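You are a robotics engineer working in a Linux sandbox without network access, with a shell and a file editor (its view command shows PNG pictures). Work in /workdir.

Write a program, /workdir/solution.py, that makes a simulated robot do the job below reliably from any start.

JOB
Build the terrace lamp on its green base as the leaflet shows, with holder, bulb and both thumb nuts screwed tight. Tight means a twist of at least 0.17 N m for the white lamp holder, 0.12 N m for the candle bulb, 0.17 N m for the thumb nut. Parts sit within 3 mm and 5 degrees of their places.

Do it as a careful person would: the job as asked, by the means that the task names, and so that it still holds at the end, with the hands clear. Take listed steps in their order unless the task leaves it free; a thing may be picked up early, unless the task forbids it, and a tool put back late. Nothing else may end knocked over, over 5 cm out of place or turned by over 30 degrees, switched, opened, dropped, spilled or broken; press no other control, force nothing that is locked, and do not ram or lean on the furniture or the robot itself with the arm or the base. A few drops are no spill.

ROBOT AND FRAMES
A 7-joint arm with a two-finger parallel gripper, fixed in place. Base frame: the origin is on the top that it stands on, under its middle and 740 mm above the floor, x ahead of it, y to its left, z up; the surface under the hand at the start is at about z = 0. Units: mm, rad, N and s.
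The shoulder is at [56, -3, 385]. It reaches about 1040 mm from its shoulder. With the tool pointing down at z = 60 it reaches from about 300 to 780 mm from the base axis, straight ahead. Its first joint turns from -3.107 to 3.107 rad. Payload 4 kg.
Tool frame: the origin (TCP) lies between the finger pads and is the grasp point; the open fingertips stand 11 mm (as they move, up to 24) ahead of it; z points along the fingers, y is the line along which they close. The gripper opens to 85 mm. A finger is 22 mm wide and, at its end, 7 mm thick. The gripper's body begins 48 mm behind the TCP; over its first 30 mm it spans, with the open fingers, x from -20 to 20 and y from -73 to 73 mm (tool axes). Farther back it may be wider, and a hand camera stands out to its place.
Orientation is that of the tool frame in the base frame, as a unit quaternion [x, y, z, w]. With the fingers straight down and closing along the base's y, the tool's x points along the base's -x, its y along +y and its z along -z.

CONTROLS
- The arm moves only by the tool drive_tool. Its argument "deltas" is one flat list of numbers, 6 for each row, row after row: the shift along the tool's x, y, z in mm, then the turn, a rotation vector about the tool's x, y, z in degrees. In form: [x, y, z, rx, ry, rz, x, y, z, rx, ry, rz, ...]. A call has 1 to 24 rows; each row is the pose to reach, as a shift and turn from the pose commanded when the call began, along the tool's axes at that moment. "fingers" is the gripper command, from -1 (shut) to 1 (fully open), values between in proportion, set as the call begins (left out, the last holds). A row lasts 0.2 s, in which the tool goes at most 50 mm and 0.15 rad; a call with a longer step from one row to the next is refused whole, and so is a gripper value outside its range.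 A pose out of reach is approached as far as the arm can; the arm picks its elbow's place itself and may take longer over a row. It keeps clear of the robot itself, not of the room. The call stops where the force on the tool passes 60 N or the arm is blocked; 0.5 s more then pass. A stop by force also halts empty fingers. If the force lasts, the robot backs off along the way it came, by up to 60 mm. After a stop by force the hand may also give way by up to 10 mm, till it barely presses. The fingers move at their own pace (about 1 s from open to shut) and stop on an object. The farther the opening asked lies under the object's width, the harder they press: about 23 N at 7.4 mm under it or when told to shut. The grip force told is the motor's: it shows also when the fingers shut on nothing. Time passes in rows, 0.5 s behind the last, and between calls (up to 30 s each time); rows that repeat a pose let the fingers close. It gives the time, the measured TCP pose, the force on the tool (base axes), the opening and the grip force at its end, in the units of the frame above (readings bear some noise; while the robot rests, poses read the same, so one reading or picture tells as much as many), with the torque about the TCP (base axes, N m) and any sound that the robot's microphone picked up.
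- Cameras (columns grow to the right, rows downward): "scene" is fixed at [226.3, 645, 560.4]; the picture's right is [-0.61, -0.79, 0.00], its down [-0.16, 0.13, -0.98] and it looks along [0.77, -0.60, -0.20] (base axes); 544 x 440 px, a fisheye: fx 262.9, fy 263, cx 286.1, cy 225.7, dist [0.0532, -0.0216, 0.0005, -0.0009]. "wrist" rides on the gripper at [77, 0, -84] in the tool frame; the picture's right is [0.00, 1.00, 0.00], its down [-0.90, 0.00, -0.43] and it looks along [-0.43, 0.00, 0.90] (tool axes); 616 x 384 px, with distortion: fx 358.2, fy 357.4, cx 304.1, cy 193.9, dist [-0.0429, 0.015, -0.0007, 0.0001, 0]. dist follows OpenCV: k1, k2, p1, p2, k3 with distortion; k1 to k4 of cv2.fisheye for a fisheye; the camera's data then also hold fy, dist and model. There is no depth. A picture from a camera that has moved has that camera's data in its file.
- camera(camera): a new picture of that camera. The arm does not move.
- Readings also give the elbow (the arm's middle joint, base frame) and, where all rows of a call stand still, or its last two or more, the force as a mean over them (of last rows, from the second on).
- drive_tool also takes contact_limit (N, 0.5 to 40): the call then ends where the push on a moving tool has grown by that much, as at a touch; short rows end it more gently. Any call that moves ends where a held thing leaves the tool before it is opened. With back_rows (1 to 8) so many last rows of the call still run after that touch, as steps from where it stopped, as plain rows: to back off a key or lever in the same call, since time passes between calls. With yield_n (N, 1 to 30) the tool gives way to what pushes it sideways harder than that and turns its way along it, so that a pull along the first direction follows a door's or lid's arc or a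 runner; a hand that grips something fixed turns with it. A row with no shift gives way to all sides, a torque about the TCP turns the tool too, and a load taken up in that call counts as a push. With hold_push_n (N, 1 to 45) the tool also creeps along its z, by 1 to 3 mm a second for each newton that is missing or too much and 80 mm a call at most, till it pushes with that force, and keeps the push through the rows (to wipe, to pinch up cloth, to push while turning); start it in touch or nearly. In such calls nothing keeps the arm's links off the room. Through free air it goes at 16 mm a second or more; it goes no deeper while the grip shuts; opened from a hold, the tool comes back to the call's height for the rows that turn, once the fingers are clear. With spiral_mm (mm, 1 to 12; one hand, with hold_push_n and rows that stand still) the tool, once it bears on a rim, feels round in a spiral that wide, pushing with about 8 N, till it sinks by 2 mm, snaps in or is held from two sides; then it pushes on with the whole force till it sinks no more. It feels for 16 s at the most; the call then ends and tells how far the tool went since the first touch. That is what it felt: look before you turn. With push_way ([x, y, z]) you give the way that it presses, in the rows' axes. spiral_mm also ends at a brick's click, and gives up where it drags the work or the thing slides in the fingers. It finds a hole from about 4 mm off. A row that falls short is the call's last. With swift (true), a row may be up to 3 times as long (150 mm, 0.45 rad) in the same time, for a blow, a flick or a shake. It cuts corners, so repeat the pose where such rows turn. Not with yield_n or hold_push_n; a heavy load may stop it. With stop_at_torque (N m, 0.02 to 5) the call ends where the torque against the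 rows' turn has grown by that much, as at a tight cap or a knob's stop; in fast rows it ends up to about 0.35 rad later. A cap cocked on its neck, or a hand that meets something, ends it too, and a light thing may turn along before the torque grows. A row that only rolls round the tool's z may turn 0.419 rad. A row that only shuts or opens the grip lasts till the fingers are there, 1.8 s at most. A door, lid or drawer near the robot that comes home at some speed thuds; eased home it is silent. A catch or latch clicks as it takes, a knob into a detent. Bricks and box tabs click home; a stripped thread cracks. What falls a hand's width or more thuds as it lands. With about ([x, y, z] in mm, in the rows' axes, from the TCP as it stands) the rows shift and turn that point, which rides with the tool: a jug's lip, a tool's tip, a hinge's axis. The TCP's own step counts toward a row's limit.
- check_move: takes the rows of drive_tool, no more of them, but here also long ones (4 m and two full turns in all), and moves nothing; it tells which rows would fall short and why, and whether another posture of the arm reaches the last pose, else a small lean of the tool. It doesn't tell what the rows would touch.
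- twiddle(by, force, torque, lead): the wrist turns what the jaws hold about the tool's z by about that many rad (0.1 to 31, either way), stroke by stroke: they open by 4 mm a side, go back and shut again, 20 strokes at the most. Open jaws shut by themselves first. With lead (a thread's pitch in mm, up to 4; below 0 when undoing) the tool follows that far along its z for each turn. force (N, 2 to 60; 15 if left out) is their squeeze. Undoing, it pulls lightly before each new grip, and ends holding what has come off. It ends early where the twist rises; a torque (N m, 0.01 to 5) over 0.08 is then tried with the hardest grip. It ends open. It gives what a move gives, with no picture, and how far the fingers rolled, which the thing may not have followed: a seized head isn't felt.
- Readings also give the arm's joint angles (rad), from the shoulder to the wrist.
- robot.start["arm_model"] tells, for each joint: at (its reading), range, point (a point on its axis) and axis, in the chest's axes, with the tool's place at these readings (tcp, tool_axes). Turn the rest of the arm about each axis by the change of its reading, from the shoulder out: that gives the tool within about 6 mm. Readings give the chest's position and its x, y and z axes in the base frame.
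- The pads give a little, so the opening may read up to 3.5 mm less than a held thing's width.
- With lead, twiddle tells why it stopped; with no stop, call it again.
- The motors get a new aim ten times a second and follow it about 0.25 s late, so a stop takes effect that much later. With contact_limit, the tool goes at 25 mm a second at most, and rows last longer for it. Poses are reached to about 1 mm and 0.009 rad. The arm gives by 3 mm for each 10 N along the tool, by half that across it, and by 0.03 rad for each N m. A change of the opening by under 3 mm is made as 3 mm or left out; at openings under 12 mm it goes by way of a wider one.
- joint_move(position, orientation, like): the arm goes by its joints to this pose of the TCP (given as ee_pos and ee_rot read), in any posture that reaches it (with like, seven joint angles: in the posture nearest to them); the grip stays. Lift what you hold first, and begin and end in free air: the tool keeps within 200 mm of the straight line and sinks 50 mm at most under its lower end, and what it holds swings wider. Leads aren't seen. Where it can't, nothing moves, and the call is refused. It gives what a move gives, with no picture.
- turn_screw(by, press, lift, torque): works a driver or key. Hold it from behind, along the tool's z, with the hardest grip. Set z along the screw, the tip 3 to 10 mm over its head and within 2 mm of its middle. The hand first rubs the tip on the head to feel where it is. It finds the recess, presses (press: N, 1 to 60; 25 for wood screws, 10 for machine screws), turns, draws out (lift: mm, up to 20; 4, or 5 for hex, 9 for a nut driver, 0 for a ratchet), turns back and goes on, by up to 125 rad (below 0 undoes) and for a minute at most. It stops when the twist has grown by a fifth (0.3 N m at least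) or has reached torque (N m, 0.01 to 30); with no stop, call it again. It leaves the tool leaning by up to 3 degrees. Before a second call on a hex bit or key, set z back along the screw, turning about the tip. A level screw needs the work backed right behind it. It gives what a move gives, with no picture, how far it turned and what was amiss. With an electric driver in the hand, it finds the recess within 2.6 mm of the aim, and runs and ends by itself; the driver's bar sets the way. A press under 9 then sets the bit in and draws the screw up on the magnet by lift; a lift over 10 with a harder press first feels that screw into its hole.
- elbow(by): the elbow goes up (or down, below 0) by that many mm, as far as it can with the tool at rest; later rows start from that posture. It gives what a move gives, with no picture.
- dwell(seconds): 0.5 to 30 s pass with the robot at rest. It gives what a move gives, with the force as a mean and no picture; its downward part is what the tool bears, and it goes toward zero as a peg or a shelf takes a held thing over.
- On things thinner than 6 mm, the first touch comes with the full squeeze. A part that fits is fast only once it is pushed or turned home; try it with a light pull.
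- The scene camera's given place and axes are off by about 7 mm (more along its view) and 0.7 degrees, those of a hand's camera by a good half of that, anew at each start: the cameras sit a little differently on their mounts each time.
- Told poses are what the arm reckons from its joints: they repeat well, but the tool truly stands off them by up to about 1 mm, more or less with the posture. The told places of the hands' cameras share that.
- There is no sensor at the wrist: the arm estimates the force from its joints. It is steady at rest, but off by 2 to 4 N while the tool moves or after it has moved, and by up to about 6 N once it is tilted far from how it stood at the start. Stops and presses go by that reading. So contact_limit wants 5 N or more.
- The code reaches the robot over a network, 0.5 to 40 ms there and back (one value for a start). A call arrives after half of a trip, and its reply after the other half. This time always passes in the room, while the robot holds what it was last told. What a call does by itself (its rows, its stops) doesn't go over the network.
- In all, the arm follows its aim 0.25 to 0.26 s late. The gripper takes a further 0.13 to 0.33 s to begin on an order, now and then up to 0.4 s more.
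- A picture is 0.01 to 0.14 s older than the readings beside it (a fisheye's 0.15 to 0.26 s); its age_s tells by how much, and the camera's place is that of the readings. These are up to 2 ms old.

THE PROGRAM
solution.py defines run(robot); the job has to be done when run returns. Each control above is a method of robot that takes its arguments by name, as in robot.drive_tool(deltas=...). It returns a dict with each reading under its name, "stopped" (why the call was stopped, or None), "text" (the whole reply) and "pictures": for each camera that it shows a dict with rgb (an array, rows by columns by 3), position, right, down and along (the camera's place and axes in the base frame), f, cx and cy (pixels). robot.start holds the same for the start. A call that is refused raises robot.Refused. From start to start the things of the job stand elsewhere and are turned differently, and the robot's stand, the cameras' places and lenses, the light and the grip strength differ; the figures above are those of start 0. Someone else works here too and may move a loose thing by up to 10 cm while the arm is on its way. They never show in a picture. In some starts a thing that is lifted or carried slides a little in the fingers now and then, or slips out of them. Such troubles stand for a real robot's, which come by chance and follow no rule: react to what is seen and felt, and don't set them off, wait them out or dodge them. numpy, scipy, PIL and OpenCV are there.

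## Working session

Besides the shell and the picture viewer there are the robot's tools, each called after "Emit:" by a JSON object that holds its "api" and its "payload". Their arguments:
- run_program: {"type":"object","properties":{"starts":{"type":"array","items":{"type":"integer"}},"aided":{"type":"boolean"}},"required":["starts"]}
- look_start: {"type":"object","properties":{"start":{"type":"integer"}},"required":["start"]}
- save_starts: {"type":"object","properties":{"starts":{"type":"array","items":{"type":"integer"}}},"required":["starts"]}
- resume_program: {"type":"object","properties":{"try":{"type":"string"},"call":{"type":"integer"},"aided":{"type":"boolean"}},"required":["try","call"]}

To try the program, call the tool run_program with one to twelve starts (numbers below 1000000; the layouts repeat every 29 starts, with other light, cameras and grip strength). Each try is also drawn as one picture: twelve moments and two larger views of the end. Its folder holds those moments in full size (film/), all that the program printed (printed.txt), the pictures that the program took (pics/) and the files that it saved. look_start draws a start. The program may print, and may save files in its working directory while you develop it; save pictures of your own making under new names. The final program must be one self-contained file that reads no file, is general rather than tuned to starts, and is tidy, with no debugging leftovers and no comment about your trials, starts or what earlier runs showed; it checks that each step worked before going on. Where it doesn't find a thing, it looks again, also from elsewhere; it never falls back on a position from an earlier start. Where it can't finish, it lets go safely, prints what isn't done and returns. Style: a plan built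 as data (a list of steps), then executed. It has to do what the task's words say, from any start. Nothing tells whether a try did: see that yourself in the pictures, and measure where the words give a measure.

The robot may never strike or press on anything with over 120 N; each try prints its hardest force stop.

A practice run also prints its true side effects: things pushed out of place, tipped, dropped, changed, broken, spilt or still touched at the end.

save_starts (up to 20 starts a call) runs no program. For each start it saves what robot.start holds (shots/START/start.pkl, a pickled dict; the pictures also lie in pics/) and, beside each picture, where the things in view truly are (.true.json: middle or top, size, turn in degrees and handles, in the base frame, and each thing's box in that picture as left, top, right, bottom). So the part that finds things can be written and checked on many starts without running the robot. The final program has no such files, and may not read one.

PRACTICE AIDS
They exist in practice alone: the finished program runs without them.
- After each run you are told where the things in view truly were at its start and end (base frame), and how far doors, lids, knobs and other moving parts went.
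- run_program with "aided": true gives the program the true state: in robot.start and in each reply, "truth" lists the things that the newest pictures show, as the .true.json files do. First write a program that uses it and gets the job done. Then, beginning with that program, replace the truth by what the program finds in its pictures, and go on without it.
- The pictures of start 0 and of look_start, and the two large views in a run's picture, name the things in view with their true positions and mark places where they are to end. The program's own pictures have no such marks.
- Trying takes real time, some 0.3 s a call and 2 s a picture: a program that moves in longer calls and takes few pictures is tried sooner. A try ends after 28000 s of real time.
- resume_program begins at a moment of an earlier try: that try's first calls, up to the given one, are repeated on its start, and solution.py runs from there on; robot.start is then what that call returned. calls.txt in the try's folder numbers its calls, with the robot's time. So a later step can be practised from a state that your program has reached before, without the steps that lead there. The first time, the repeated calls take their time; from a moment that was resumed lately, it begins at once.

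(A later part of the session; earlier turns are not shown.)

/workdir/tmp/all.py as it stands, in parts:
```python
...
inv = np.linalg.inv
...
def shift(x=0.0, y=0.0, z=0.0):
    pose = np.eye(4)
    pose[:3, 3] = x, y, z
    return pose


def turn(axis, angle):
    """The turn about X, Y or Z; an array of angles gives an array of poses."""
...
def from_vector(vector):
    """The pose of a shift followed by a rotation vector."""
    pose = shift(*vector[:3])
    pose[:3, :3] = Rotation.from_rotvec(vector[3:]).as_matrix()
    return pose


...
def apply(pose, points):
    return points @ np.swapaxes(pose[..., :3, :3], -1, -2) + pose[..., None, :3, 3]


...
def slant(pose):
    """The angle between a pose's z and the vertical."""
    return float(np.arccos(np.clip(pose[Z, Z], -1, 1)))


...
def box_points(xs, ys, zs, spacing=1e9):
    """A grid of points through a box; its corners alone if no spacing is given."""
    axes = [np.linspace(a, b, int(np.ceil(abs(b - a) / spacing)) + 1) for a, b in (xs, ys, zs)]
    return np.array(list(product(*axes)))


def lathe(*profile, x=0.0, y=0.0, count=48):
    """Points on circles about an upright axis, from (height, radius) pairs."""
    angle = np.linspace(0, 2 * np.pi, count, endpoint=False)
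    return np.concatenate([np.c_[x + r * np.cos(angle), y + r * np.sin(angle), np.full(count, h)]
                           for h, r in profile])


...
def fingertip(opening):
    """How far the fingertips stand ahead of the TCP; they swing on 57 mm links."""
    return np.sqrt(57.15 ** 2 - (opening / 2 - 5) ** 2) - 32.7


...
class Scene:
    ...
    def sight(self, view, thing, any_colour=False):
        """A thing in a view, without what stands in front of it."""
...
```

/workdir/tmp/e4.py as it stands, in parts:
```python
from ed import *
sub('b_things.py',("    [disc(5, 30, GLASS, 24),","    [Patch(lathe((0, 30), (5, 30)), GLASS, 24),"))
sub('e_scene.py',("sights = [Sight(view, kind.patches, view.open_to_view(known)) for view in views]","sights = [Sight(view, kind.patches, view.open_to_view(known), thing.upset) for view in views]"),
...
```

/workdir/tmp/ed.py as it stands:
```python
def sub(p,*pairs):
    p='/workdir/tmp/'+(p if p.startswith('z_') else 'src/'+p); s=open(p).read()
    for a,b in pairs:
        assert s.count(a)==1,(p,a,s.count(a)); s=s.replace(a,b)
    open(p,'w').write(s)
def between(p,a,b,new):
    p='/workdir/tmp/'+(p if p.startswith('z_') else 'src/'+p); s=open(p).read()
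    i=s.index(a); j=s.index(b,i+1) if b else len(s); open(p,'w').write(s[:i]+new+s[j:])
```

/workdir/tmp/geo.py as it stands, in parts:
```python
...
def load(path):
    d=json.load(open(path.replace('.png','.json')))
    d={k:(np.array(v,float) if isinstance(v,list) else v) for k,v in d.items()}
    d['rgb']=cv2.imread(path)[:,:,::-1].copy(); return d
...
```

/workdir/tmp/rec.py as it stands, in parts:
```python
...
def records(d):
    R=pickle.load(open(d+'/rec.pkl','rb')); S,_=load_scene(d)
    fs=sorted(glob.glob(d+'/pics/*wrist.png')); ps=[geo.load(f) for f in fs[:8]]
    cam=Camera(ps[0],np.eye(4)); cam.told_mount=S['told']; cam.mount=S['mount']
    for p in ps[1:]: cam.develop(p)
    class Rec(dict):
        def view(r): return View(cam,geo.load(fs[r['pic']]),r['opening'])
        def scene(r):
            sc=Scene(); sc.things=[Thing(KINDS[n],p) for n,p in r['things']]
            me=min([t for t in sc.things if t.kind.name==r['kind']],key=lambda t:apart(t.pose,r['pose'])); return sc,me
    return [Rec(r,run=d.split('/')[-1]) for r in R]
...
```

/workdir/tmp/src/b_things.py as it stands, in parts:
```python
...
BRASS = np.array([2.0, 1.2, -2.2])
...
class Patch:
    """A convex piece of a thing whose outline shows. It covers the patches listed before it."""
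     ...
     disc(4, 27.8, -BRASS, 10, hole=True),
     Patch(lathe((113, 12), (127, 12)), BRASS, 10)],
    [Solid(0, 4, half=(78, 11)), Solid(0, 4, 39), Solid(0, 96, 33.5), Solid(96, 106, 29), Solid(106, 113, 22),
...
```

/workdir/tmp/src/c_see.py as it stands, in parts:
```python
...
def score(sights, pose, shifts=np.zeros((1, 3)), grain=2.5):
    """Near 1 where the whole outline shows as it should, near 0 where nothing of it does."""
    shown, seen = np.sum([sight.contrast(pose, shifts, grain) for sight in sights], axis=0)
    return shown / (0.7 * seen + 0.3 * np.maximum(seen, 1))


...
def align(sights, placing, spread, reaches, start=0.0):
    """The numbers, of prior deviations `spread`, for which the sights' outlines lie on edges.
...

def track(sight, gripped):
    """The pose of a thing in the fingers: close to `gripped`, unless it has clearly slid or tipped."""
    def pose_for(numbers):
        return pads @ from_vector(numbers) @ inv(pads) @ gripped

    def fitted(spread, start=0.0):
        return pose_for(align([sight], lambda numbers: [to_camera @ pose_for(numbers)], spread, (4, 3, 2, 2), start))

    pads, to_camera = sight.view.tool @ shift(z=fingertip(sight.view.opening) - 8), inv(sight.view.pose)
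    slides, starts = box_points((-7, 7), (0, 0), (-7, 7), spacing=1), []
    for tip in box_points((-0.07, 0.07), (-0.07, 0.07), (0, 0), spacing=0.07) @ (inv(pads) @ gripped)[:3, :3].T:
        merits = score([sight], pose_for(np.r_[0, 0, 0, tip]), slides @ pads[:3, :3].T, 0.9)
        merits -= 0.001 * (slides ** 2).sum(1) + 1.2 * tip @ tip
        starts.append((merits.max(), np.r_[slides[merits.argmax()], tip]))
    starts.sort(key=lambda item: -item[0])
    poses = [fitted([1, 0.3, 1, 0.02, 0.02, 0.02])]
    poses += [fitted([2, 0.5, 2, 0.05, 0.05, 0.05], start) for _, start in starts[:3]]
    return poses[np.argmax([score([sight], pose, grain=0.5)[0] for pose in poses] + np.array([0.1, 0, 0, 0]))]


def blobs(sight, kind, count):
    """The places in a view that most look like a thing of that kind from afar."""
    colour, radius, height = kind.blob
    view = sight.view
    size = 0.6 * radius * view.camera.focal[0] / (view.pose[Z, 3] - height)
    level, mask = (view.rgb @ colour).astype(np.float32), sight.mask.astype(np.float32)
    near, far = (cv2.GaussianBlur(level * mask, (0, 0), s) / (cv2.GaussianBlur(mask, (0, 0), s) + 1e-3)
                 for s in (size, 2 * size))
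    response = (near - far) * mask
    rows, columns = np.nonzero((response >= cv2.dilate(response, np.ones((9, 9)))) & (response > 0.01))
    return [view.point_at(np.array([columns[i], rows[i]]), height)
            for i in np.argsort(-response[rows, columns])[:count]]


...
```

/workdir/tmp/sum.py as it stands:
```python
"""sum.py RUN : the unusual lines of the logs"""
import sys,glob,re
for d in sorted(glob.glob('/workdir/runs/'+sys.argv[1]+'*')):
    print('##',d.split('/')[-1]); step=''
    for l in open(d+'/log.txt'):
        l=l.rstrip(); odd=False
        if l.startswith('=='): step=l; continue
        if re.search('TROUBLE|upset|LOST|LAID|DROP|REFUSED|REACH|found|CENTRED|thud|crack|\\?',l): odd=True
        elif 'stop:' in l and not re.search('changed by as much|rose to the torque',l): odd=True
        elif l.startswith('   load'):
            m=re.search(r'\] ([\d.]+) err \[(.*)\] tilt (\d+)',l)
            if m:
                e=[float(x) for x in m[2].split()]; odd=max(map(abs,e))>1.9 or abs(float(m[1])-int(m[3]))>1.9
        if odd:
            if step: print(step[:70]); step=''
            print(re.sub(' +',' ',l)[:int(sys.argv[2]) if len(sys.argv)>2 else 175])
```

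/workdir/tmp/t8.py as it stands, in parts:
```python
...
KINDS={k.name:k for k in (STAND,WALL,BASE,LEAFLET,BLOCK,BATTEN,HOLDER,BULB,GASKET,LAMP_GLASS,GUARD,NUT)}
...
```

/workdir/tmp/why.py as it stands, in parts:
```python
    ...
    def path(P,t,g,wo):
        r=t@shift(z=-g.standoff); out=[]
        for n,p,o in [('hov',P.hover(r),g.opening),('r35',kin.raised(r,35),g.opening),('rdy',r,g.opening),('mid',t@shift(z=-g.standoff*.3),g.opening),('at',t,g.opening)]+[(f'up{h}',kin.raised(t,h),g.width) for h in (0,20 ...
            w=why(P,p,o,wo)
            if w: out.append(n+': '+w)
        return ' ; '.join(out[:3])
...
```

Emit:
{"api": "run_program", "payload": {"starts": [209,210,220,221,225,231], "aided": true}}

```text
start 209: the program ran to its end; ended at 1218 s after 735 calls; force stops 0; side effects: none; picture: runs/050_start209/film.png
truly, at the start (base frame, mm): red gasket middle [375.0, 134.0, 15.0], turned -45.0 degrees; lamp glass middle [698.0, 206.0, 56.0], turned -113.0 degrees; brass guard middle [747.0, 435.0, 64.0], turned -49.0 degrees; white lamp holder middle [347.0, 201.0, 16.0], turned 29.0 degrees; candle bulb middle [641.0, 42.0, 18.0], turned -70.0 degrees; thumb nut middle [446.0, 55.0, 7.0], turned -22.0 degrees; thumb nut middle [554.0, 369.0, 7.0], turned 138.0 degrees; leaflet middle [349.0, 452.0, 133.0], turned 47.0 degrees
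truly, at the end (base frame, mm): red gasket middle [544.0, 219.0, 39.0], turned 5.0 degrees; lamp glass middle [545.0, 219.0, 97.0], turned -98.0 degrees; brass guard middle [545.0, 219.0, 110.0], turned -135.0 degrees; white lamp holder middle [544.0, 219.0, 52.0], turned -1.0 degrees; candle bulb middle [544.0, 219.0, 92.0], turned 109.0 degrees; thumb nut middle [498.0, 173.0, 57.0], turned -148.0 degrees; thumb nut middle [591.0, 266.0, 57.0], turned 65.0 degrees
The lamp is built.

start 210: the program crashed; ended at 304 s after 116 calls; force stops 0; side effects: none; picture: runs/050_start210/film.png
truly, at the start (base frame, mm): red gasket middle [640.0, -230.0, 15.0], turned 90.0 degrees; lamp glass middle [313.0, -8.0, 56.0], turned 57.0 degrees; brass guard middle [163.0, -229.0, 64.0], turned 55.0 degrees; white lamp holder middle [620.0, -92.0, 16.0], turned -176.0 degrees; candle bulb middle [780.0, -150.0, 18.0], turned 79.0 degrees; thumb nut middle [479.0, 88.0, 7.0], turned -162.0 degrees; thumb nut middle [317.0, -140.0, 7.0], turned 26.0 degrees; leaflet middle [552.0, -379.0, 133.0], turned 178.0 degrees
truly, at the end (base frame, mm): red gasket middle [640.0, -230.0, 15.0], turned 90.0 degrees; lamp glass middle [313.0, -8.0, 56.0], turned 57.0 degrees; brass guard middle [163.0, -229.0, 64.0], turned 55.0 degrees; white lamp holder middle [460.0, -170.0, 52.0], turned 173.0 degrees; candle bulb middle [972.0, -260.0, 18.0], turned -101.0 degrees; thumb nut middle [479.0, 88.0, 7.0], turned -162.0 degrees; thumb nut middle [317.0, -140.0, 7.0], turned 26.0 degrees; leaflet middle [552.0, -379.0, 133.0], turned 178.0 degrees
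Traceback (most recent call last):
  File "solution.py", line 1657, in run
    try: _run(Spy(robot))
         ~~~~^^^^^^^^^^^^
  File "solution.py", line 1562, in run
    trouble = builder.attempt(action, *parts)
  File "solution.py", line 1499, in attempt
    return action(self, *parts)
  File "solution.py", line 1648, in g
    try: action(b, *a)
         ~~~~~~^^^^^^^
  File "solution.py", line 1413, in mount
    self.take(part, thing)
    ~~~~~~~~~^^^^^^^^^^^^^
  File "solution.py", line 1303, in take
    self.locate(thing)
    ~~~~~~~~~~~^^^^^^^
  File "solution.py", line 1223, in locate
    self.examine(thing)
    ~~~~~~~~~~~~^^^^^^^
  File "solution.py", line 1581, in g
    r = f(self, *a, **k)
  File "solution.py", line 1215, in examine
    self.scene.find_askew(thing, views)
    ~~~~~~~~~~~~~~~~~~~~~^^^^^^^^^^^^^^
  File "solution.py", line 849, in find_askew
    starts = sorted((search(sights, tip @ thing.pose, 12, turns) for tip in tips), key=lambda item: -item[1])
  File "solution.py", line 849, in <genexpr>
    starts = sorted((search(sights, tip @ thing.pose, 12, turns) for tip in tips), key=lambda item: -item[1])
                     ~~~~~~^^^^^^^^^^^^^^^^^^^^^^^^^^^^^^^^^^^^^
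  File "solution.py", line 585, in search
    pivot, found = moved_to(axes, middle_of(sights[0].patches, guess)), []
                                            ~~~~~~^^^
IndexError: list index out of range

start 220: the program ran to its end; ended at 835 s after 408 calls; force stops 0; side effects: none; picture: runs/050_start220/film.png
truly, at the start (base frame, mm): red gasket middle [310.0, 180.0, 15.0], turned -90.0 degrees; lamp glass middle [381.0, 1.0, 56.0], turned -172.0 degrees; brass guard middle [809.0, 123.0, 64.0], turned -71.0 degrees; white lamp holder middle [552.0, -46.0, 16.0], turned -1.0 degrees; candle bulb middle [481.0, 259.0, 17.0], turned -123.0 degrees; thumb nut middle [592.0, 253.0, 7.0], turned 171.0 degrees; thumb nut middle [453.0, -48.0, 7.0], turned -5.0 degrees
truly, at the end (base frame, mm): red gasket middle [490.0, 120.0, 39.0], turned -46.0 degrees; lamp glass middle [381.0, 1.0, 56.0], turned -172.0 degrees; brass guard middle [809.0, 123.0, 64.0], turned -71.0 degrees; white lamp holder middle [490.0, 120.0, 52.0], turned 28.0 degrees; candle bulb middle [490.0, 120.0, 92.0], turned -170.0 degrees; thumb nut middle [592.0, 253.0, 7.0], turned 171.0 degrees; thumb nut middle [453.0, -48.0, 7.0], turned -5.0 degrees
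Could not lay the gasket round the collar: the red gasket is nowhere to be seen.
Not done: lay the gasket round the collar; stand the glass on the gasket; put the guard over the glass and the studs; set the first thumb nut on its stud; screw the first thumb nut tight; set the second thumb nut on its stud; screw the second thumb nut tight; take the hand away

start 221: the program ran to its end; ended at 1382 s after 851 calls; force stops 0; side effects: none; picture: runs/050_start221/film.png
truly, at the start (base frame, mm): red gasket middle [690.0, 120.0, 15.0], turned 90.0 degrees; lamp glass middle [310.0, 46.0, 56.0], turned -144.0 degrees; brass guard middle [332.0, 305.0, 64.0], turned 83.0 degrees; white lamp holder middle [439.0, 309.0, 16.0], turned 176.0 degrees; candle bulb middle [723.0, 214.0, 18.0], turned 119.0 degrees; thumb nut middle [497.0, 353.0, 7.0], turned 99.0 degrees; thumb nut middle [509.0, 39.0, 7.0], turned 107.0 degrees
truly, at the end (base frame, mm): lamp glass middle [509.0, 180.0, 97.0], turned -144.0 degrees; brass guard middle [509.0, 181.0, 110.0], turned 0.0 degrees; white lamp holder middle [510.0, 180.0, 52.0], turned 156.0 degrees; candle bulb middle [510.0, 180.0, 92.0], turned 121.0 degrees; thumb nut middle [444.0, 180.0, 57.0], turned 159.0 degrees; thumb nut middle [576.0, 180.0, 57.0], turned 109.0 degrees
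The lamp is built.

start 225: the program ran to its end; ended at 1311 s after 824 calls; force stops 0; side effects: none; picture: runs/050_start225/film.png
truly, at the start (base frame, mm): red gasket middle [360.0, 130.0, 15.0], turned -90.0 degrees; lamp glass middle [714.0, 164.0, 56.0], turned -173.0 degrees; brass guard middle [851.0, 113.0, 64.0], turned -124.0 degrees; white lamp holder middle [438.0, 192.0, 16.0], turned -53.0 degrees; candle bulb middle [689.0, 67.0, 18.0], turned 140.0 degrees; thumb nut middle [363.0, 19.0, 7.0], turned -157.0 degrees; thumb nut middle [731.0, -40.0, 7.0], turned 9.0 degrees; leaflet middle [502.0, 347.0, 133.0], turned 4.0 degrees
truly, at the end (base frame, mm): lamp glass middle [541.0, 71.0, 97.0], turned 177.0 degrees; brass guard middle [541.0, 70.0, 110.0], turned -180.0 degrees; candle bulb middle [540.0, 70.0, 92.0], turned -61.0 degrees; thumb nut middle [474.0, 70.0, 57.0], turned 62.0 degrees; thumb nut middle [606.0, 70.0, 57.0], turned 87.0 degrees
The lamp is built.

start 231: the program ran to its end; ended at 1200 s after 739 calls; force stops 0; side effects: none; picture: runs/050_start231/film.png
truly, at the start (base frame, mm): red gasket middle [640.0, 170.0, 15.0], turned 90.0 degrees; lamp glass middle [280.0, 216.0, 56.0], turned -93.0 degrees; brass guard middle [153.0, 330.0, 64.0], turned 61.0 degrees; white lamp holder middle [395.0, 344.0, 16.0], turned -141.0 degrees; candle bulb middle [614.0, 360.0, 18.0], turned 72.0 degrees; thumb nut middle [443.0, 94.0, 7.0], turned -23.0 degrees; thumb nut middle [524.0, 355.0, 7.0], turned -12.0 degrees
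truly, at the end (base frame, mm): red gasket middle [460.0, 230.0, 39.0], turned -50.0 degrees; lamp glass middle [460.0, 230.0, 97.0], turned -108.0 degrees; brass guard middle [460.0, 230.0, 110.0], turned 0.0 degrees; white lamp holder middle [460.0, 230.0, 52.0], turned -157.0 degrees; candle bulb middle [460.0, 230.0, 92.0], turned -49.0 degrees; thumb nut middle [394.0, 230.0, 57.0], turned 120.0 degrees; thumb nut middle [526.0, 230.0, 57.0], turned -2.0 degrees
The lamp is built.
```

```bash
cd /workdir; python tmp/sum.py 050 150; grep -v "load p" runs/050_start210/log.txt | cut -c1-170 | tail -22; sed -n '/gasket/,$p' runs/050_start220/log.txt | cut -c1-190 | head -50
```

```text
## 050_start209
== lay the gasket round the collar c145 t407.8 cpu66
 [167] drive_tool stop: stopped in row 5: the held thing left the tool; the commanded pose is [0.2, 0.9, -2.0]
 TROUBLE stopped in row 5: the held thing left the tool; the commanded pose is now the measured one c167 p41 ['lift', 'rise', 'move', 'expect_no']
== lay the gasket round the collar c169 t451.0 cpu69
 found red gasket [404.1 158.9 0. ] p42
 examined upset red gasket 1 p45
 load p48 c197 w4.8 [ 0.3 -0.2 -0.2] [-0.5 -0. -0.5] at [-141.3 55.8 1.5] 0.8 err [-0. 0. 1.4] tilt 180
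 REFUSED joint_move it found no way there; nothing moved
 load p49 c207 w4.5 [ 0.1 -0.2 -0.5] [-1. 0.1 -0.3] at [ 0.9 0.2 149.4] 0.4 err [-0.6 -0.1 1.3] tilt 179
 load p50 c210 w4.5 [ 0. -0.2 -0.6] [-1. 0.1 -0.3] at [ -0.4 -0.3 139.8] 0.2 err [-0.2 -0.5 1.7] tilt 179
 load p51 c214 w4.8 [ 0. -0.2 -0.6] [-1.1 0.1 -0.3] at [ 0.2 0.4 122. ] 0.3 err [-0.2 -0.4 1.9] tilt 179
== set the first thumb nut on its stud c293 t634.6 cpu79
 load p74 c312 w23.2 [ 0.1 -1. -0. ] [ 1. -0. 0.6] at [-65.8 -0.2 148.8] 0.3 err [ 0.8 2.6 -0.8] tilt 1
 load p75 c315 w23.2 [-0.1 -0. 0. ] [0.8 0. 0.6] at [-66.5 0.2 84.9] 0.7 err [ 1.3 2.3 -0.7] tilt 1
 load p76 c318 w23.2 [-0.1 0.1 0.1] [0.8 0.1 0.6] at [-65.8 -0.1 64.7] 0.5 err [ 1.6 2.5 -0.9] tilt 0
 load p77 c322 w23.2 [-0.2 0.1 0.1] [0.7 0.1 0.6] at [-66.6 0.1 58.4] 0.2 err [ 1. 3. -0.2] tilt 1
 load p78 c325 w23.2 [-0.1 0.2 0.1] [0.8 0.1 0.6] at [-66.3 -0.1 63.8] 0.1 err [ 1.6 3.3 -0.8] tilt 1
== set the second thumb nut on its stud c507 t944.2 cpu85
 load p87 c521 w23.2 [-0.1 -0.6 0. ] [-0.1 0. -0.2] at [111.3 98.2 -0.1] 0.7 err [-0.3 -2.1 0.3] tilt 1
## 050_start210
== set the bulb in the holder c83 t239.4 cpu55
 [110] drive_tool stop: stopped in row 6: the held thing left the tool; the commanded pose is [-1.5, -3.7, 1.8]
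 TROUBLE stopped in row 6: the held thing left the tool; the commanded pose is now the measured one c110 p27 ['lift', 'rise', 'move', 'expect_no']
== set the bulb in the holder c112 t295.3 cpu62
 found candle bulb [1004.9 -285.4 26.4] err [ 0.1 -0.6 0. ] tilt 102 p28
## 050_start220
== lay the gasket round the collar c143 t413.2 cpu65
 TROUBLE the red gasket has slipped out c170 p41 ['mount', 'lower', 'carry_over', 'check_load']
 [172] drive_tool stop: stopped in row 1: the held thing left the tool; the commanded pose is [-0.3, -2.7, -0.3]
== lay the gasket round the collar c174 t462.1 cpu68
 TROUBLE the red gasket is nowhere to be seen c211 p53 ['mount', 'take', 'locate', 'seek']
== lay the gasket round the collar c213 t529.5 cpu70
 TROUBLE the red gasket is nowhere to be seen c250 p65 ['mount', 'take', 'locate', 'seek']
== lay the gasket round the collar c252 t589.5 cpu73
 TROUBLE the red gasket is nowhere to be seen c289 p77 ['mount', 'take', 'locate', 'seek']
== lay the gasket round the collar c291 t650.4 cpu75
 TROUBLE the red gasket is nowhere to be seen c328 p89 ['mount', 'take', 'locate', 'seek']
== lay the gasket round the collar c330 t712.0 cpu78
 TROUBLE the red gasket is nowhere to be seen c367 p101 ['mount', 'take', 'locate', 'seek']
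== lay the gasket round the collar c369 t773.7 cpu80
 TROUBLE the red gasket is nowhere to be seen c406 p113 ['mount', 'take', 'locate', 'seek']
## 050_start221
== set the holder on the base c34 t63.4 cpu60
 load p15 c51 w29.1 [ 0.1 0.1 -0. ] [ 1.5 -0.1 1.1] at [ -1.2 -0. 148.3] 0.4 err [1. 0.4 2.1] tilt 0
 load p16 c54 w29.1 [0. 0.2 0. ] [ 1.6 -0.1 1.2] at [ 0. -0.4 79.9] 0.3 err [0.7 1. 2.8] tilt 0
 load p18 c61 w29.1 [-0.4 0.3 0.1] [1.8 0. 1.5] at [-0.5 -0.2 42.7] 0.3 err [0.5 0.8 2.5] tilt 0
 load p19 c64 w29.1 [-0.3 0.8 0.1] [ 2.3 -0. 1.2] at [-0.1 0.1 54.2] 0.5 err [0.8 0.5 2. ] tilt 0
 load p20 c68 w28.8 [-0.5 0.3 0.1] [2.4 0.1 1.6] at [-0.5 -0.2 42.8] 0.4 err [0.5 1. 2.7] tilt 0
 load p21 c71 w28.8 [-0.4 0.9 0. ] [2.8 0. 1.4] at [-0.2 -1.2 54.2] 0.7 err [0.7 0.7 2.1] tilt 1
 load p22 c75 w28.8 [-0.8 0.6 0. ] [3.4 0.2 2.7] at [-0.5 -0.2 43. ] 0.4 err [0.4 1. 2.9] tilt 0
 load p23 c78 w28.8 [-0.7 2.7 0.1] [4.7 0.1 2.4] at [ 0.3 -0.4 53.7] 2.0 err [1.2 0.9 2.5] tilt 2
 load p24 c82 w28.8 [-1. 2. 0.] [4.1 0.3 2.8] at [-0.5 -0.2 43.1] 0.7 err [0.4 1.1 2.9] tilt 0
 load p25 c85 w28.8 [-1. 2.5 0. ] [4.5 0.2 2.6] at [-1.1 0.1 54.2] 0.5 err [1. 0.2 2. ] tilt 1
 load p26 c89 w28.8 [-1. 2. 0.1] [6. 0.3 5. ] at [-0.7 -0.2 43.1] 0.5 err [0.7 0.8 3. ] tilt 0
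 load p27 c92 w28.8 [-0.9 2.5 0.1] [6.4 0.3 4.8] at [-0.8 1. 53.9] 0.5 err [0.5 0.7 2.7] tilt 1
 load p28 c96 w29.1 [-1. 1.7 0. ] [6.1 0.3 5.8] at [-0.8 -0.3 43.5] 0.8 err [0.8 1.1 3.3] tilt 0
 load p29 c99 w29.1 [-1.2 2.5 0. ] [6.7 0.5 5.7] at [ 1. -2.1 52.9] 0.6 err [0.8 0.6 3.7] tilt 1
 TROUBLE the white lamp holder does not go down to its place c99 p29 ['mount', 'lower']
== set the holder on the base c101 t171.9 cpu65
 load p30 c104 w29.1 [0. 0.1 0. ] [ 0.3 -0. 0.3] at [ 110.1 -216.8 155.4] 2.6 err [-2.8 -2.1 9.2] tilt 1
 LAID 0 c111
 examined upset white lamp holder 0 err [-0.1 -0.3 -0.5] tilt 0 p34
== set the bulb in the holder c168 t352.9 cpu73
 LAID 102 c199
 examined upset candle bulb 101 err [-0.2 -0.5 0. ] tilt 101 p55
## 050_start225
== set the holder on the base c34 t64.0 cpu60
 load p18 c61 w29.2 [ 0.1 -0.5 0. ] [-0.5 -0.1 -2. ] at [ 0.2 0.3 42.4] 0.7 err [1. 0.4 2.2] tilt 0
== put the guard over the glass and the studs c223 t519.1 cpu74
 load p57 c244 w22.8 [-0.1 -0.7 0.3] [-1.5 0.1 -0.2] at [ -1. -0.1 159.3] 0.6 err [ 1.1 -0.6 7.1] tilt 1
 load p58 c247 w22.8 [-0.1 -0.6 0.3] [-1.3 -0.1 -0.2] at [ 0.2 0.3 160.2] 0.0 err [ 0.6 -0.3 6.9] tilt 0
 load p59 c250 w22.8 [-0.3 -0.5 0.1] [-1.1 0.6 -0.2] at [-0.1 -0.6 99.9] 0.3 err [ 0.4 -0.9 6.7] tilt 0
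 load p60 c253 w22.8 [-0.5 -0.7 0.2] [-1.4 0.9 -0.2] at [-0.4 -0.5 63.8] 0.4 err [ 0.6 -0.7 6.6] tilt 0
 load p61 c257 w22.8 [-0.3 -0.7 0.1] [-1.6 0.5 -0.3] at [ 0.4 0.2 53.2] 0.3 err [ 1. -0.3 7. ] tilt 0
 load p62 c260 w22.8 [-0.5 -0.6 0.3] [-1.4 0.9 -0.2] at [ 0.1 -0. 63.6] 0.1 err [ 0.6 -0.5 6.4] tilt 0
 load p63 c264 w22.8 [-0.3 -0.4 0.2] [-0.9 0.5 -0.1] at [ 0.2 -0.5 52.9] 0.2 err [ 0.7 -0.6 6.7] tilt 0
 load p64 c267 w22.8 [-0.7 -0.6 0.2] [-1.4 1.3 -0.2] at [-0.5 -0.4 63.8] 0.5 err [ 0.5 -0.3 6.6] tilt 0
 load p65 c271 w22.8 [-0.5 -0.7 0.3] [-1.7 0.9 -0.4] at [ 1.4 0.2 53.5] 0.2 err [ 1.3 -0.3 7.2] tilt 0
 load p66 c274 w22.8 [-0.7 -0.8 0.3] [-2. 1.3 -0.6] at [ 0.9 -0.2 63.3] 0.1 err [ 0.3 -0.6 7.1] tilt 0
 load p67 c278 w22.8 [-0.7 -0.3 0.2] [-0.7 1.3 0. ] at [-0.7 -0.8 53. ] 0.3 err [ 0.9 -1. 6.8] tilt 0
 load p68 c281 w22.8 [-0.7 -0.3 0.3] [-0.6 1.3 0. ] at [ 0.1 -0.7 64.3] 0.3 err [ 0.6 -0.8 7. ] tilt 0
 load p69 c285 w22.8 [-0.9 -0. 0.1] [0.1 1.8 0.2] at [ 0.7 0.6 53.1] 0.4 err [ 1.3 -0.4 6.9] tilt 0
 load p70 c288 w22.8 [-1. 0.1 0.3] [0.4 2. 0.3] at [ 0.3 0. 63.7] 0.2 err [ 0.6 -0.3 6.4] tilt 0
 load p71 c292 w22.8 [-0.7 0.2 0.1] [0.6 1.3 0.2] at [ 0. -1.5 53. ] 0.2 err [ 0.4 -1.2 6.8] tilt 0
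 load p72 c295 w22.8 [-1. 0.2 0.4] [0.6 1.8 0.5] at [-0.5 -0.3 63.6] 0.1 err [ 0.3 -0.8 6.3] tilt 0
 TROUBLE the brass guard does not go down to its place c295 p72 ['mount', 'lower']
== put the guard over the glass and the studs c297 t605.9 cpu79
 load p73 c302 w22.8 [-0.7 0.4 0.2] [1.2 1.5 0.7] at [ 1.1 -220.5 149.3] 0.1 err [ 1.2 -0.7 7.1] tilt 0
 LAID 0 c309
 examined upset brass guard 0 err [-0. -0.4 -0.5] tilt 0 p77
## 050_start231
== set the bulb in the holder c82 t231.7 cpu64
 LAID 102 c113
 examined upset candle bulb 101 err [-1.1 0.2 0. ] tilt 101 p32
== lay the gasket round the collar c175 t474.7 cpu79
 load p49 c203 w4.9 [ 0.7 -0.6 -0.8] [-2. -0. -1.5] at [ 0.1 -0.1 149. ] 0.5 err [0. 0.5 0.9] tilt 3
== set the first thumb nut on its stud c287 t638.5 cpu88
 load p75 c309 w23.2 [ 0.1 -0.6 -0. ] [0.6 0. 0.3] at [-66.9 -0.5 84.4] 0.0 err [ 2. -1.4 -0.2] tilt 1
== find the base and the parts c0 t0.0 cpu1
   base [ 459.2 -169.9] ['base', 'guard', 'block', 'batten', 'gasket', 'holder', 'nut', 'nut', 'bulb', 'glass']
== set the holder on the base c35 t67.5 cpu51
  reach white lamp holder [619.4 -91.3  39.7] lean 0 q [-0.2  1.1  0.   1.4 -0.   0.7 -0.1] c35
   reached err [-1.2  0.3 -0.5] tilt 0
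   [60] drive_tool stop: stopped in row 19: the force on the tool changed by as much as was ask   [0.9, 0.2, 2.4] 
   inspect p19 [ 0.1 -0.2  1.4  0.1  0.1] 0.7 1.0 [([460.0, -170.0, 56.0], 0)]
== screw the holder tight c67 t136.0 cpu55
  reach white lamp holder [ 459.6 -169.8   80.9] lean 0 q [-0.4  0.8  0.   1.9  0.   0.4 -0.1] c67
   reached err [-0.5  0.3  0.7] tilt 0
   [78] twiddle stop: the twist at the wrist rose to the torque asked for   [0.5, 0.1, 0.4] 2.077
   inspect p22 [-0.  -0.1  1.5  0.2 -0.2] 0.68 1.0 [([460.0, -170.0, 52.0], 0)]
== set the bulb in the holder c83 t239.4 cpu55
   examined candle bulb 101 err [-0.7 -0.7  0. ] tilt 101 p24
  reach candle bulb [ 747.7 -183.2   42.6] lean -27 q [-0.5  1.4  0.   0.6 -0.6  1.2 -1.8] c93
   reached err [-0.4 -0.4  0. ] tilt 101
   [110] drive_tool stop: stopped in row 6: the held thing left the tool; the commanded pose is    [-1.5, -3.7, 1.8] 
   TROUBLE stopped in row 6: the held thing left the tool; the commanded pose is now the measured one c110 p27 ['lift', 'rise', 'move', 'expect_no']
== set the bulb in the holder c112 t295.3 cpu62
   found candle bulb [1004.9 -285.4   26.4] err [ 0.1 -0.6  0. ] tilt 102 p28
   base [490.5 120. ] ['base', 'guard', 'block', 'batten', 'gasket', 'holder', 'nut', 'nut', 'bulb', 'glass']
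== set the holder on the base c35 t66.1 cpu57
  reach white lamp holder [552.4 -46.3  39.7] lean 0 q [-0.1  1.   0.   1.7  0.   0.5  0.1] c35
   reached err [-0.2  0.2 -0.5] tilt 0
   load p14 c47 w30.0 [ 0.  -0.1  0. ] [-0.1 -0.  -0.9] at [-61.4 166.2   0.3] 0.2 err [-0.1 -0.1  0.1] tilt 0
   load p15 c52 w30.0 [ 0.1 -0.2  0. ] [-0.2 -0.1 -0.8] at [  0.2   0.3 149.6] 0.2 err [ 0.4 -0.2  0.3] tilt 0
   load p16 c55 w30.0 [ 0.  -0.2  0. ] [-0.2 -0.  -0.9] at [ 0.3 -0.1 80.6] 0.2 err [0.3 0.1 0.3] tilt 0
   load p17 c58 w30.0 [ 0.  -0.2  0. ] [-0.2 -0.  -0.9] at [-0.  -0.2 53.5] 0.2 err [-0.3  0.3  0.3] tilt 0
   [60] drive_tool stop: stopped in row 21: the force on the tool changed by as much as was ask   [0.6, -0.1, 1.1] 
   load p18 c62 w30.0 [ 0.1 -0.1 -0. ] [-0.1 -0.1 -1. ] at [ 0.3  0.1 41.4] 0.3 err [ 0.2 -0.2  1.1] tilt 0
   inspect p19 [-0.2 -0.1  1.1 -0.  -0.1] 0.71 1.0 [([490.0, 120.0, 56.0], 0)]
== screw the holder tight c67 t134.1 cpu60
  reach white lamp holder [490.6 120.   80.9] lean 0 q [ 0.3  0.8  0.   1.9 -0.   0.5 -0. ] c67
   reached err [ 0.9 -0.   0.7] tilt 0
   [78] twiddle stop: the twist at the wrist rose to the torque asked for   [-0.2, -0.8, -2.6] 2.601
   inspect p22 [ 0.1  0.1  1.  -0.1  0.1] 0.73 1.0 [([490.0, 120.0, 52.0], 0)]
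== set the bulb in the holder c83 t240.1 cpu61
   examined candle bulb 82 err [0.7 0.3 0. ] tilt 82 p24
  reach candle bulb [475.8 262.6  32.7] lean 7 q [ 0.6  1.   0.   1.8  0.3  0.4 -1.4] c89
   reached err [1.  0.4 0. ] tilt 82
   load p27 c101 w34.4 [-0.1 -0.5  0.3] [ 0.2  0.2 -0.4] at [ -28.1 -118.8   11.4] 81.4 err [ 0.9 -0.7  1. ] tilt 82
   load p28 c109 w34.4 [-0.1 -0.4  0.4] [-0.2  0.3 -0.2] at [  1.1  -0.5 174.2] 0.3 err [ 0.5 -0.4  0.4] tilt 0
   load p29 c112 w34.4 [-0.1 -0.4  0.3] [-0.   0.3 -0.3] at [ 0.1  0.4 99.5] 0.3 err [ 0.3 -0.5 -0.3] tilt 0
   load p30 c115 w34.4 [-0.1 -0.4  0.3] [-0.   0.3 -0.3] at [-0.4  0.3 73.5] 0.3 err [ 0.6 -0.4 -0.3] tilt 0
   load p31 c119 w34.4 [-0.  -0.5  0.1] [ 0.   0.  -0.3] at [ 0.4 -0.3 57.8] 0.2 err [-0.1 -0.2 -0. ] tilt 0
   inspect p32 [-0.1 -0.1  0.1 -0.1  0.1] 0.63 0.88 [([490.0, 120.0, 100.0], 0)]
== screw the bulb tight c124 t302.1 cpu64
  reach candle bulb [490.6 120.  112.4] lean 0 q [ 0.3  0.8  0.   1.9 -0.   0.5 -0. ] c124
   reached err [0.5 0.1 0.2] tilt 0
   [138] twiddle stop: the twist at the wrist rose to the torque asked for   [1.3, 0.0, 0.3] 2.094
   inspect p35 [ 0.2  0.7  0.4  0.4 -0. ] 0.8 1.0 [([490.0, 120.0, 92.0], 0)]
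== lay the gasket round the collar c143 t413.2 cpu65
   examined red gasket 0 err [ 0.1 -0.4 -0.5] tilt 0 p37
  reach red gasket [337.2 180.2  36.5] lean 40 q [ 0.8  1.1  0.   1.6  0.3  1.  -2.9] c149
   reached err [-0.6 -0.2 -0.5] tilt 0
   load p40 c163 w4.8 [-0.9 -0.4  0.4] [-1.4  0.1 -1.5] at [181.1 -61.   12.5] 0.7 err [-0.1 -0.   0.3] tilt 0
   TROUBLE the red gasket has slipped out c170 p41 ['mount', 'lower', 'carry_over', 'check_load']
   [172] drive_tool stop: stopped in row 1: the held thing left the tool; the commanded pose is    [-0.3, -2.7, -0.3] 
== lay the gasket round the collar c174 t462.1 cpu68
   TROUBLE the red gasket is nowhere to be seen c211 p53 ['mount', 'take', 'locate', 'seek']
== lay the gasket round the collar c213 t529.5 cpu70
   TROUBLE the red gasket is nowhere to be seen c250 p65 ['mount', 'take', 'locate', 'seek']
== lay the gasket round the collar c252 t589.5 cpu73
   TROUBLE the red gasket is nowhere to be seen c289 p77 ['mount', 'take', 'locate', 'seek']
== lay the gasket round the collar c291 t650.4 cpu75
   TROUBLE the red gasket is nowhere to be seen c328 p89 ['mount', 'take', 'locate', 'seek']
== lay the gasket round the collar c330 t712.0 cpu78
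   TROUBLE the red gasket is nowhere to be seen c367 p101 ['mount', 'take', 'locate', 'seek']
== lay the gasket round the collar c369 t773.7 cpu80
   TROUBLE the red gasket is nowhere to be seen c406 p113 ['mount', 'take', 'locate', 'seek']
```

```bash
cd /workdir/tmp; cat > slides.py <<'F'
from rec import *
np.set_printoptions(precision=1)
for d in sorted(glob.glob('/workdir/runs/04[4-8]*')+glob.glob('/workdir/runs/05*')):
    if not os.path.exists(d+'/rec.pkl'): continue
    prev=None
    for r in pickle.load(open(d+'/rec.pkl','rb')):
        if r['tag']!='load': prev=None; continue
        k=KINDS[r['kind']]; T=[t for t in r['truth'] if t['name']==k.name]
        if not T: continue
        mid=np.array([[0,0,k.solids[-1].high/2]]); c=apply(r['nominal'],mid)[0]; t=min(T,key=lambda t:np.linalg.norm(c-t['centre']))
        dev=np.array(t['centre'])-c; local=inv(r['tool'])@r['nominal']
        if prev is not None and np.allclose(local,prev[0],atol=1e-3):
            step=r['tool'][:3,:3].T@dev-prev[1]; dt=t['tilt']-np.degrees(slant(r['nominal']))-prev[2]
            if (np.linalg.norm(step)>2.6 or abs(dt)>2.5) and r['pic']-prev[3]==1 and prev[4]<4:
                print(d[-12:].replace('_start','/'),k.name.split()[-1],'p',r['pic'],'n',prev[4]+1,'tool',step,'world',r['tool'][:3,:3]@step,'dtilt',round(dt,1),'lean',round(np.degrees(np.arcsin(r['tool'][2,0]))),'est err',apply(r['pose'],mid)[0]-t['centre'])
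            n=prev[4]+1
        else: n=0
        prev=(local,r['tool'][:3,:3].T@dev,t['tilt']-np.degrees(slant(r['nominal'])),r['pic'],n)
F
python slides.py; python rec.py 050_start22 "tag=='load' and ((run[-3:]=='225' and pic in (56,57,59)) or (run[-3:]=='221' and pic in (14,15,16)))" 3 "(170,150)"
```

```text
048/209 bulb p 28 n 1 tool [ 1.  -0.7 -5.4] world [-2.   4.6  2.3] dtilt 5.1 lean -55 est err [ 0.5 -4.5 -0.6]
048/209 bulb p 29 n 2 tool [-0.3 -0.8  0.5] world [-0.6 -0.8 -0.1] dtilt -9.9 lean -56 est err [ 1.2 -4.  -0.4]
048/209 gasket p 42 n 1 tool [ 0.3 -0.1 -0.1] world [0.1 0.2 0.3] dtilt -4.4 lean 41 est err [-0.6  0.3  1.3]
048/209 guard p 58 n 1 tool [-1.8  0.2  2.8] world [-0.2 -0.1 -3.3] dtilt 0.1 lean 30 est err [0.  0.3 2.3]
048/221 holder p 15 n 1 tool [-0.2  0.   3.5] world [-0.1 -0.1 -3.5] dtilt -0.0 lean 0 est err [0.5 0.5 2. ]
048/221 bulb p 153 n 1 tool [ 1.6 -0.4 -0.1] world [ 1.4 -0.8  0.3] dtilt 3.3 lean 3 est err [-0.4  1.1 -0. ]
048/221 bulb p 1091 n 1 tool [-0.9 -0.6 -0.6] world [-0.4  1.   0.7] dtilt 2.5 lean 2 est err [-0.1  0.1  0.2]
048/221 bulb p 1217 n 1 tool [ 0.1 -1.  -1.5] world [0.5 0.4 1.7] dtilt 2.5 lean 2 est err [-0.1  0.1 -0.2]
048/221 bulb p 1385 n 1 tool [ 1.5 -0.6 -0.5] world [ 1.4 -0.7  0.7] dtilt 2.9 lean 3 est err [-0.9  1.4 -1.1]
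048/221 bulb p 2828 n 2 tool [-0.8 -0.5 -0.3] world [-0.6 -0.3  0.7] dtilt -5.2 lean -45 est err [-0.3 -0.1 -0.3]
048/225 bulb p 34 n 1 tool [-0.2  0.  -1.7] world [-0.8 -1.5  0.2] dtilt 153.1 lean 74 est err [  0.4   1.1 -13.1]
050/209 bulb p 29 n 2 tool [0.2 0.2 0.5] world [ 0.3 -0.3 -0.4] dtilt -6.4 lean -55 est err [-0.4 -0.7  0.4]
050/221 holder p 15 n 1 tool [-0.1 -0.6  3.4] world [-0.3  0.6 -3.4] dtilt 0.1 lean 0 est err [1.  0.4 2.1]
050/221 nut p 97 n 1 tool [-0.3 -0.4  0.1] world [-0.3  0.4  0.1] dtilt 3.2 lean -19 est err [-0.3  0.1  0.2]
050/221 nut p 98 n 2 tool [-0.1  0.3  0.1] world [-0.1 -0.3 -0. ] dtilt -7.9 lean -15 est err [-0.   0.4  0.3]
050/225 guard p 57 n 1 tool [-3.1  0.3  7.3] world [-1.   0.5 -7.9] dtilt 0.7 lean 15 est err [ 1.1 -0.6  7.1]
```

View /workdir/tmp/a.png

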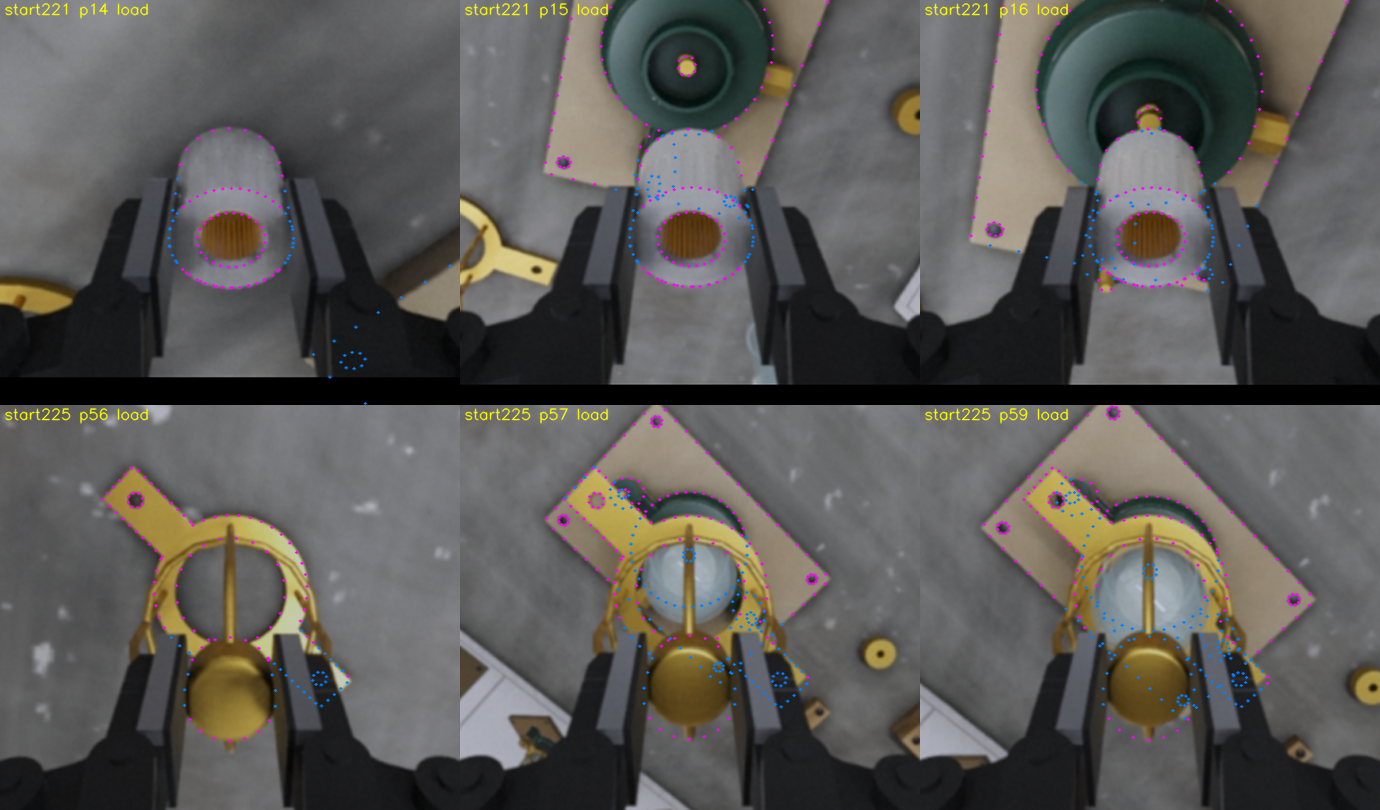

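```bash
cd /workdir/tmp; cp -r src src_bak3; cat > e8.py <<'F'
from ed import *
between('c_see.py',"def track(","def blobs(",'''def track(sight, gripped, standing=False):
    """The pose of a thing in the fingers: `gripped` or straight under it, unless it has clearly slid or tipped.

    A thing that is still standing has kept its height."""
    def pose_for(numbers):
        return pads @ from_vector(numbers) @ inv(pads) @ gripped

    def fitted(spread, start=0.0):
        return pose_for(align([sight], lambda numbers: [to_camera @ pose_for(numbers)], spread, (4, 3, 2, 2), start))

    tool, to_camera = sight.view.tool, inv(sight.view.pose)
    pads = tool @ shift(z=fingertip(sight.view.opening) - 8) @ turn(Y, np.arctan2(-tool[Z, X], -tool[Z, Z]))
    if standing:
        return fitted([1, 0.3, 0.2, 0.01, 0.01, 0.02])
    slides, starts = box_points((-7, 7), (0, 0), (-7, 9), spacing=1), []
    for tip in box_points((-0.07, 0.07), (-0.07, 0.07), (0, 0), spacing=0.07) @ (inv(pads) @ gripped)[:3, :3].T:
        merits = score([sight], pose_for(np.r_[0, 0, 0, tip]), slides @ pads[:3, :3].T, 0.9)
        merits -= 0.001 * (slides ** 2).sum(1) + 1.2 * tip @ tip
        starts.append((merits.max(), np.r_[slides[merits.argmax()], tip]))
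    starts.sort(key=lambda item: -item[0])
    poses = [(TP[0] if drop else TP[1], fitted([TP[2], 0.3, TP[3] if drop else TP[4], 0.02, 0.02, 0.02], np.eye(6)[Z] * drop))
             for drop in (0, 3, 6, 9)]
    poses += [(0, fitted([2, 0.5, 2, 0.05, 0.05, 0.05], start)) for _, start in starts[:3]]
    return max(poses, key=lambda item: item[0] + score([sight], item[1], grain=0.5)[0])[1]


TP = [0.08, 0.1, 0.4, 4, 2]


''')
sub('b_things.py',("Patch(lathe((113, 12), (127, 12)), BRASS, 10)]","Patch(lathe((113, 12), (127, 12)), BRASS, 24)]"))
F
python e8.py; cat > trk9.py <<'F'
from rec import *
import dev
np.set_printoptions(precision=1)
def seqs(pat):
    for d in sorted(sum([glob.glob('/workdir/runs/'+p+'*') for p in pat],[])):
        if not os.path.exists(d+'/rec.pkl') or not os.path.exists(d+'/scene.pkl'): continue
        cur=[]; R=[r for r in records(d) if r['pic']<130]
        for r in R+[dict(tag='')]:
            if cur and (r['tag']!='load' or not np.allclose(inv(r['tool'])@r['nominal'],inv(cur[0]['tool'])@cur[0]['nominal'],atol=1e-3)):
                if len(cur)>2 and cur[0]['truth']: yield cur[:5]
                cur=[]
            if r['tag']=='load': cur.append(r)
def err(r,p):
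    k=KINDS[r['kind']]; T=[t for t in r['truth'] if t['name']==k.name]; c=apply(p,np.array([[0,0,k.solids[-1].high/2]]))[0]
    if not T: return None
    t=min(T,key=lambda t:np.linalg.norm(c-t['centre'])); e=c-t['centre']; e[:2]-=r['base'][:2,3]-np.round(r['base'][:2,3],-1)
    return [np.linalg.norm(e[:2]),e[2],min(abs(np.degrees(slant(p))-x) for x in (t['tilt'],180-t['tilt']))]
D=[]
for S in seqs(sys.argv[2:]):
    out=[]
    for r in S:
        v=r.view(); sc,me=r.scene(); out.append((r,sc.sight(v,me,True)))
    D.append(out)
for tp in eval(sys.argv[1]):
    TP[:]=tp; E={}; bad=[]
    for S in D:
        r,s=S[0]; g=inv(s.view.tool)@track(s,r['nominal'],True)
        for r,s in S[1:]:
            e,o=err(r,track(s,s.view.tool@g)),err(r,r['pose'])
            if e is None or e[2]>30: continue
            E.setdefault(r['kind'].split()[-1],[]).append(e+o)
            if e[0]>2.2 or abs(e[1])>2.2 or e[2]>2.5: bad.append(f"{r['run'][1:3]}/{r['run'][9:]} {r['kind'].split()[-1]}{r['pic']} {np.array(e)}")
    print(tp)
    for k,e in E.items(): e=np.array(e); print('  ',k,len(e),'rms new',np.round(np.sqrt((e**2).mean(0)),2).tolist()[:3],'old',np.round(np.sqrt((e**2).mean(0)),2).tolist()[3:])
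    print('  ',len(bad),bad[:24],flush=True)
F
export OMP_NUM_THREADS=1; timeout 570 python trk9.py "[[0.08,0.1,0.4,4,2]]" 050 048_start20 048_start22
```

```text
[0.08, 0.1, 0.4, 4, 2]
   holder 56 rms new [2.56, 0.82, 0.51] old [2.36, 1.2, 0.49]
   bulb 44 rms new [2.46, 3.95, 0.98] old [2.39, 3.92, 1.03]
   gasket 27 rms new [2.5, 1.16, 1.15] old [2.51, 0.97, 1.19]
   glass 36 rms new [2.55, 1.15, 0.55] old [2.27, 0.57, 0.59]
   guard 43 rms new [2.34, 0.7, 0.3] old [2.34, 2.3, 0.3]
   nut 64 rms new [2.4, 0.67, 0.5] old [2.28, 0.66, 0.5]
   86 ['48/206 guard63 [ 0.5 -2.4  0.3]', '48/208 holder18 [0.5 2.3 0.1]', '48/209 holder15 [5.7 0.4 0.1]', '48/209 holder16 [ 6.1 -0.1  0.3]', '48/209 holder17 [ 5.5 -0.1  0.3]', '48/209 holder18 [5.1 0.8 0.3]', '48/209 bulb28 [ 5.5 -0.7  1.3]', '48/209 bulb29 [ 4.6 -0.5  0.7]', '48/209 bulb30 [ 5.8 -0.1  1. ]', '48/209 bulb31 [ 4.3 -4.1  2.5]', '48/209 gasket42 [4.8 1.7 0.2]', '48/209 gasket43 [4.5 1.6 0.2]', '48/209 gasket44 [5.  1.3 0.9]', '48/209 glass49 [ 4.6 -0.1  0.9]', '48/209 glass50 [4.6 0.  0.8]', '48/209 glass51 [4.7 0.2 0.6]', '48/209 glass52 [ 5.1 -0.1  0.6]', '48/209 guard58 [4.6 0.2 0.3]', '48/209 guard59 [4.4 0.1 0.4]', '48/209 guard60 [4.5 0.8 0.5]', '48/209 guard61 [4.8 1.5 0.6]', '48/225 bulb34 [  2.  -13.    3.3]', '48/225 bulb35 [  0.6 -12.8   2.2]', '48/225 bulb36 [  1.4 -12.3   2.8]']
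```

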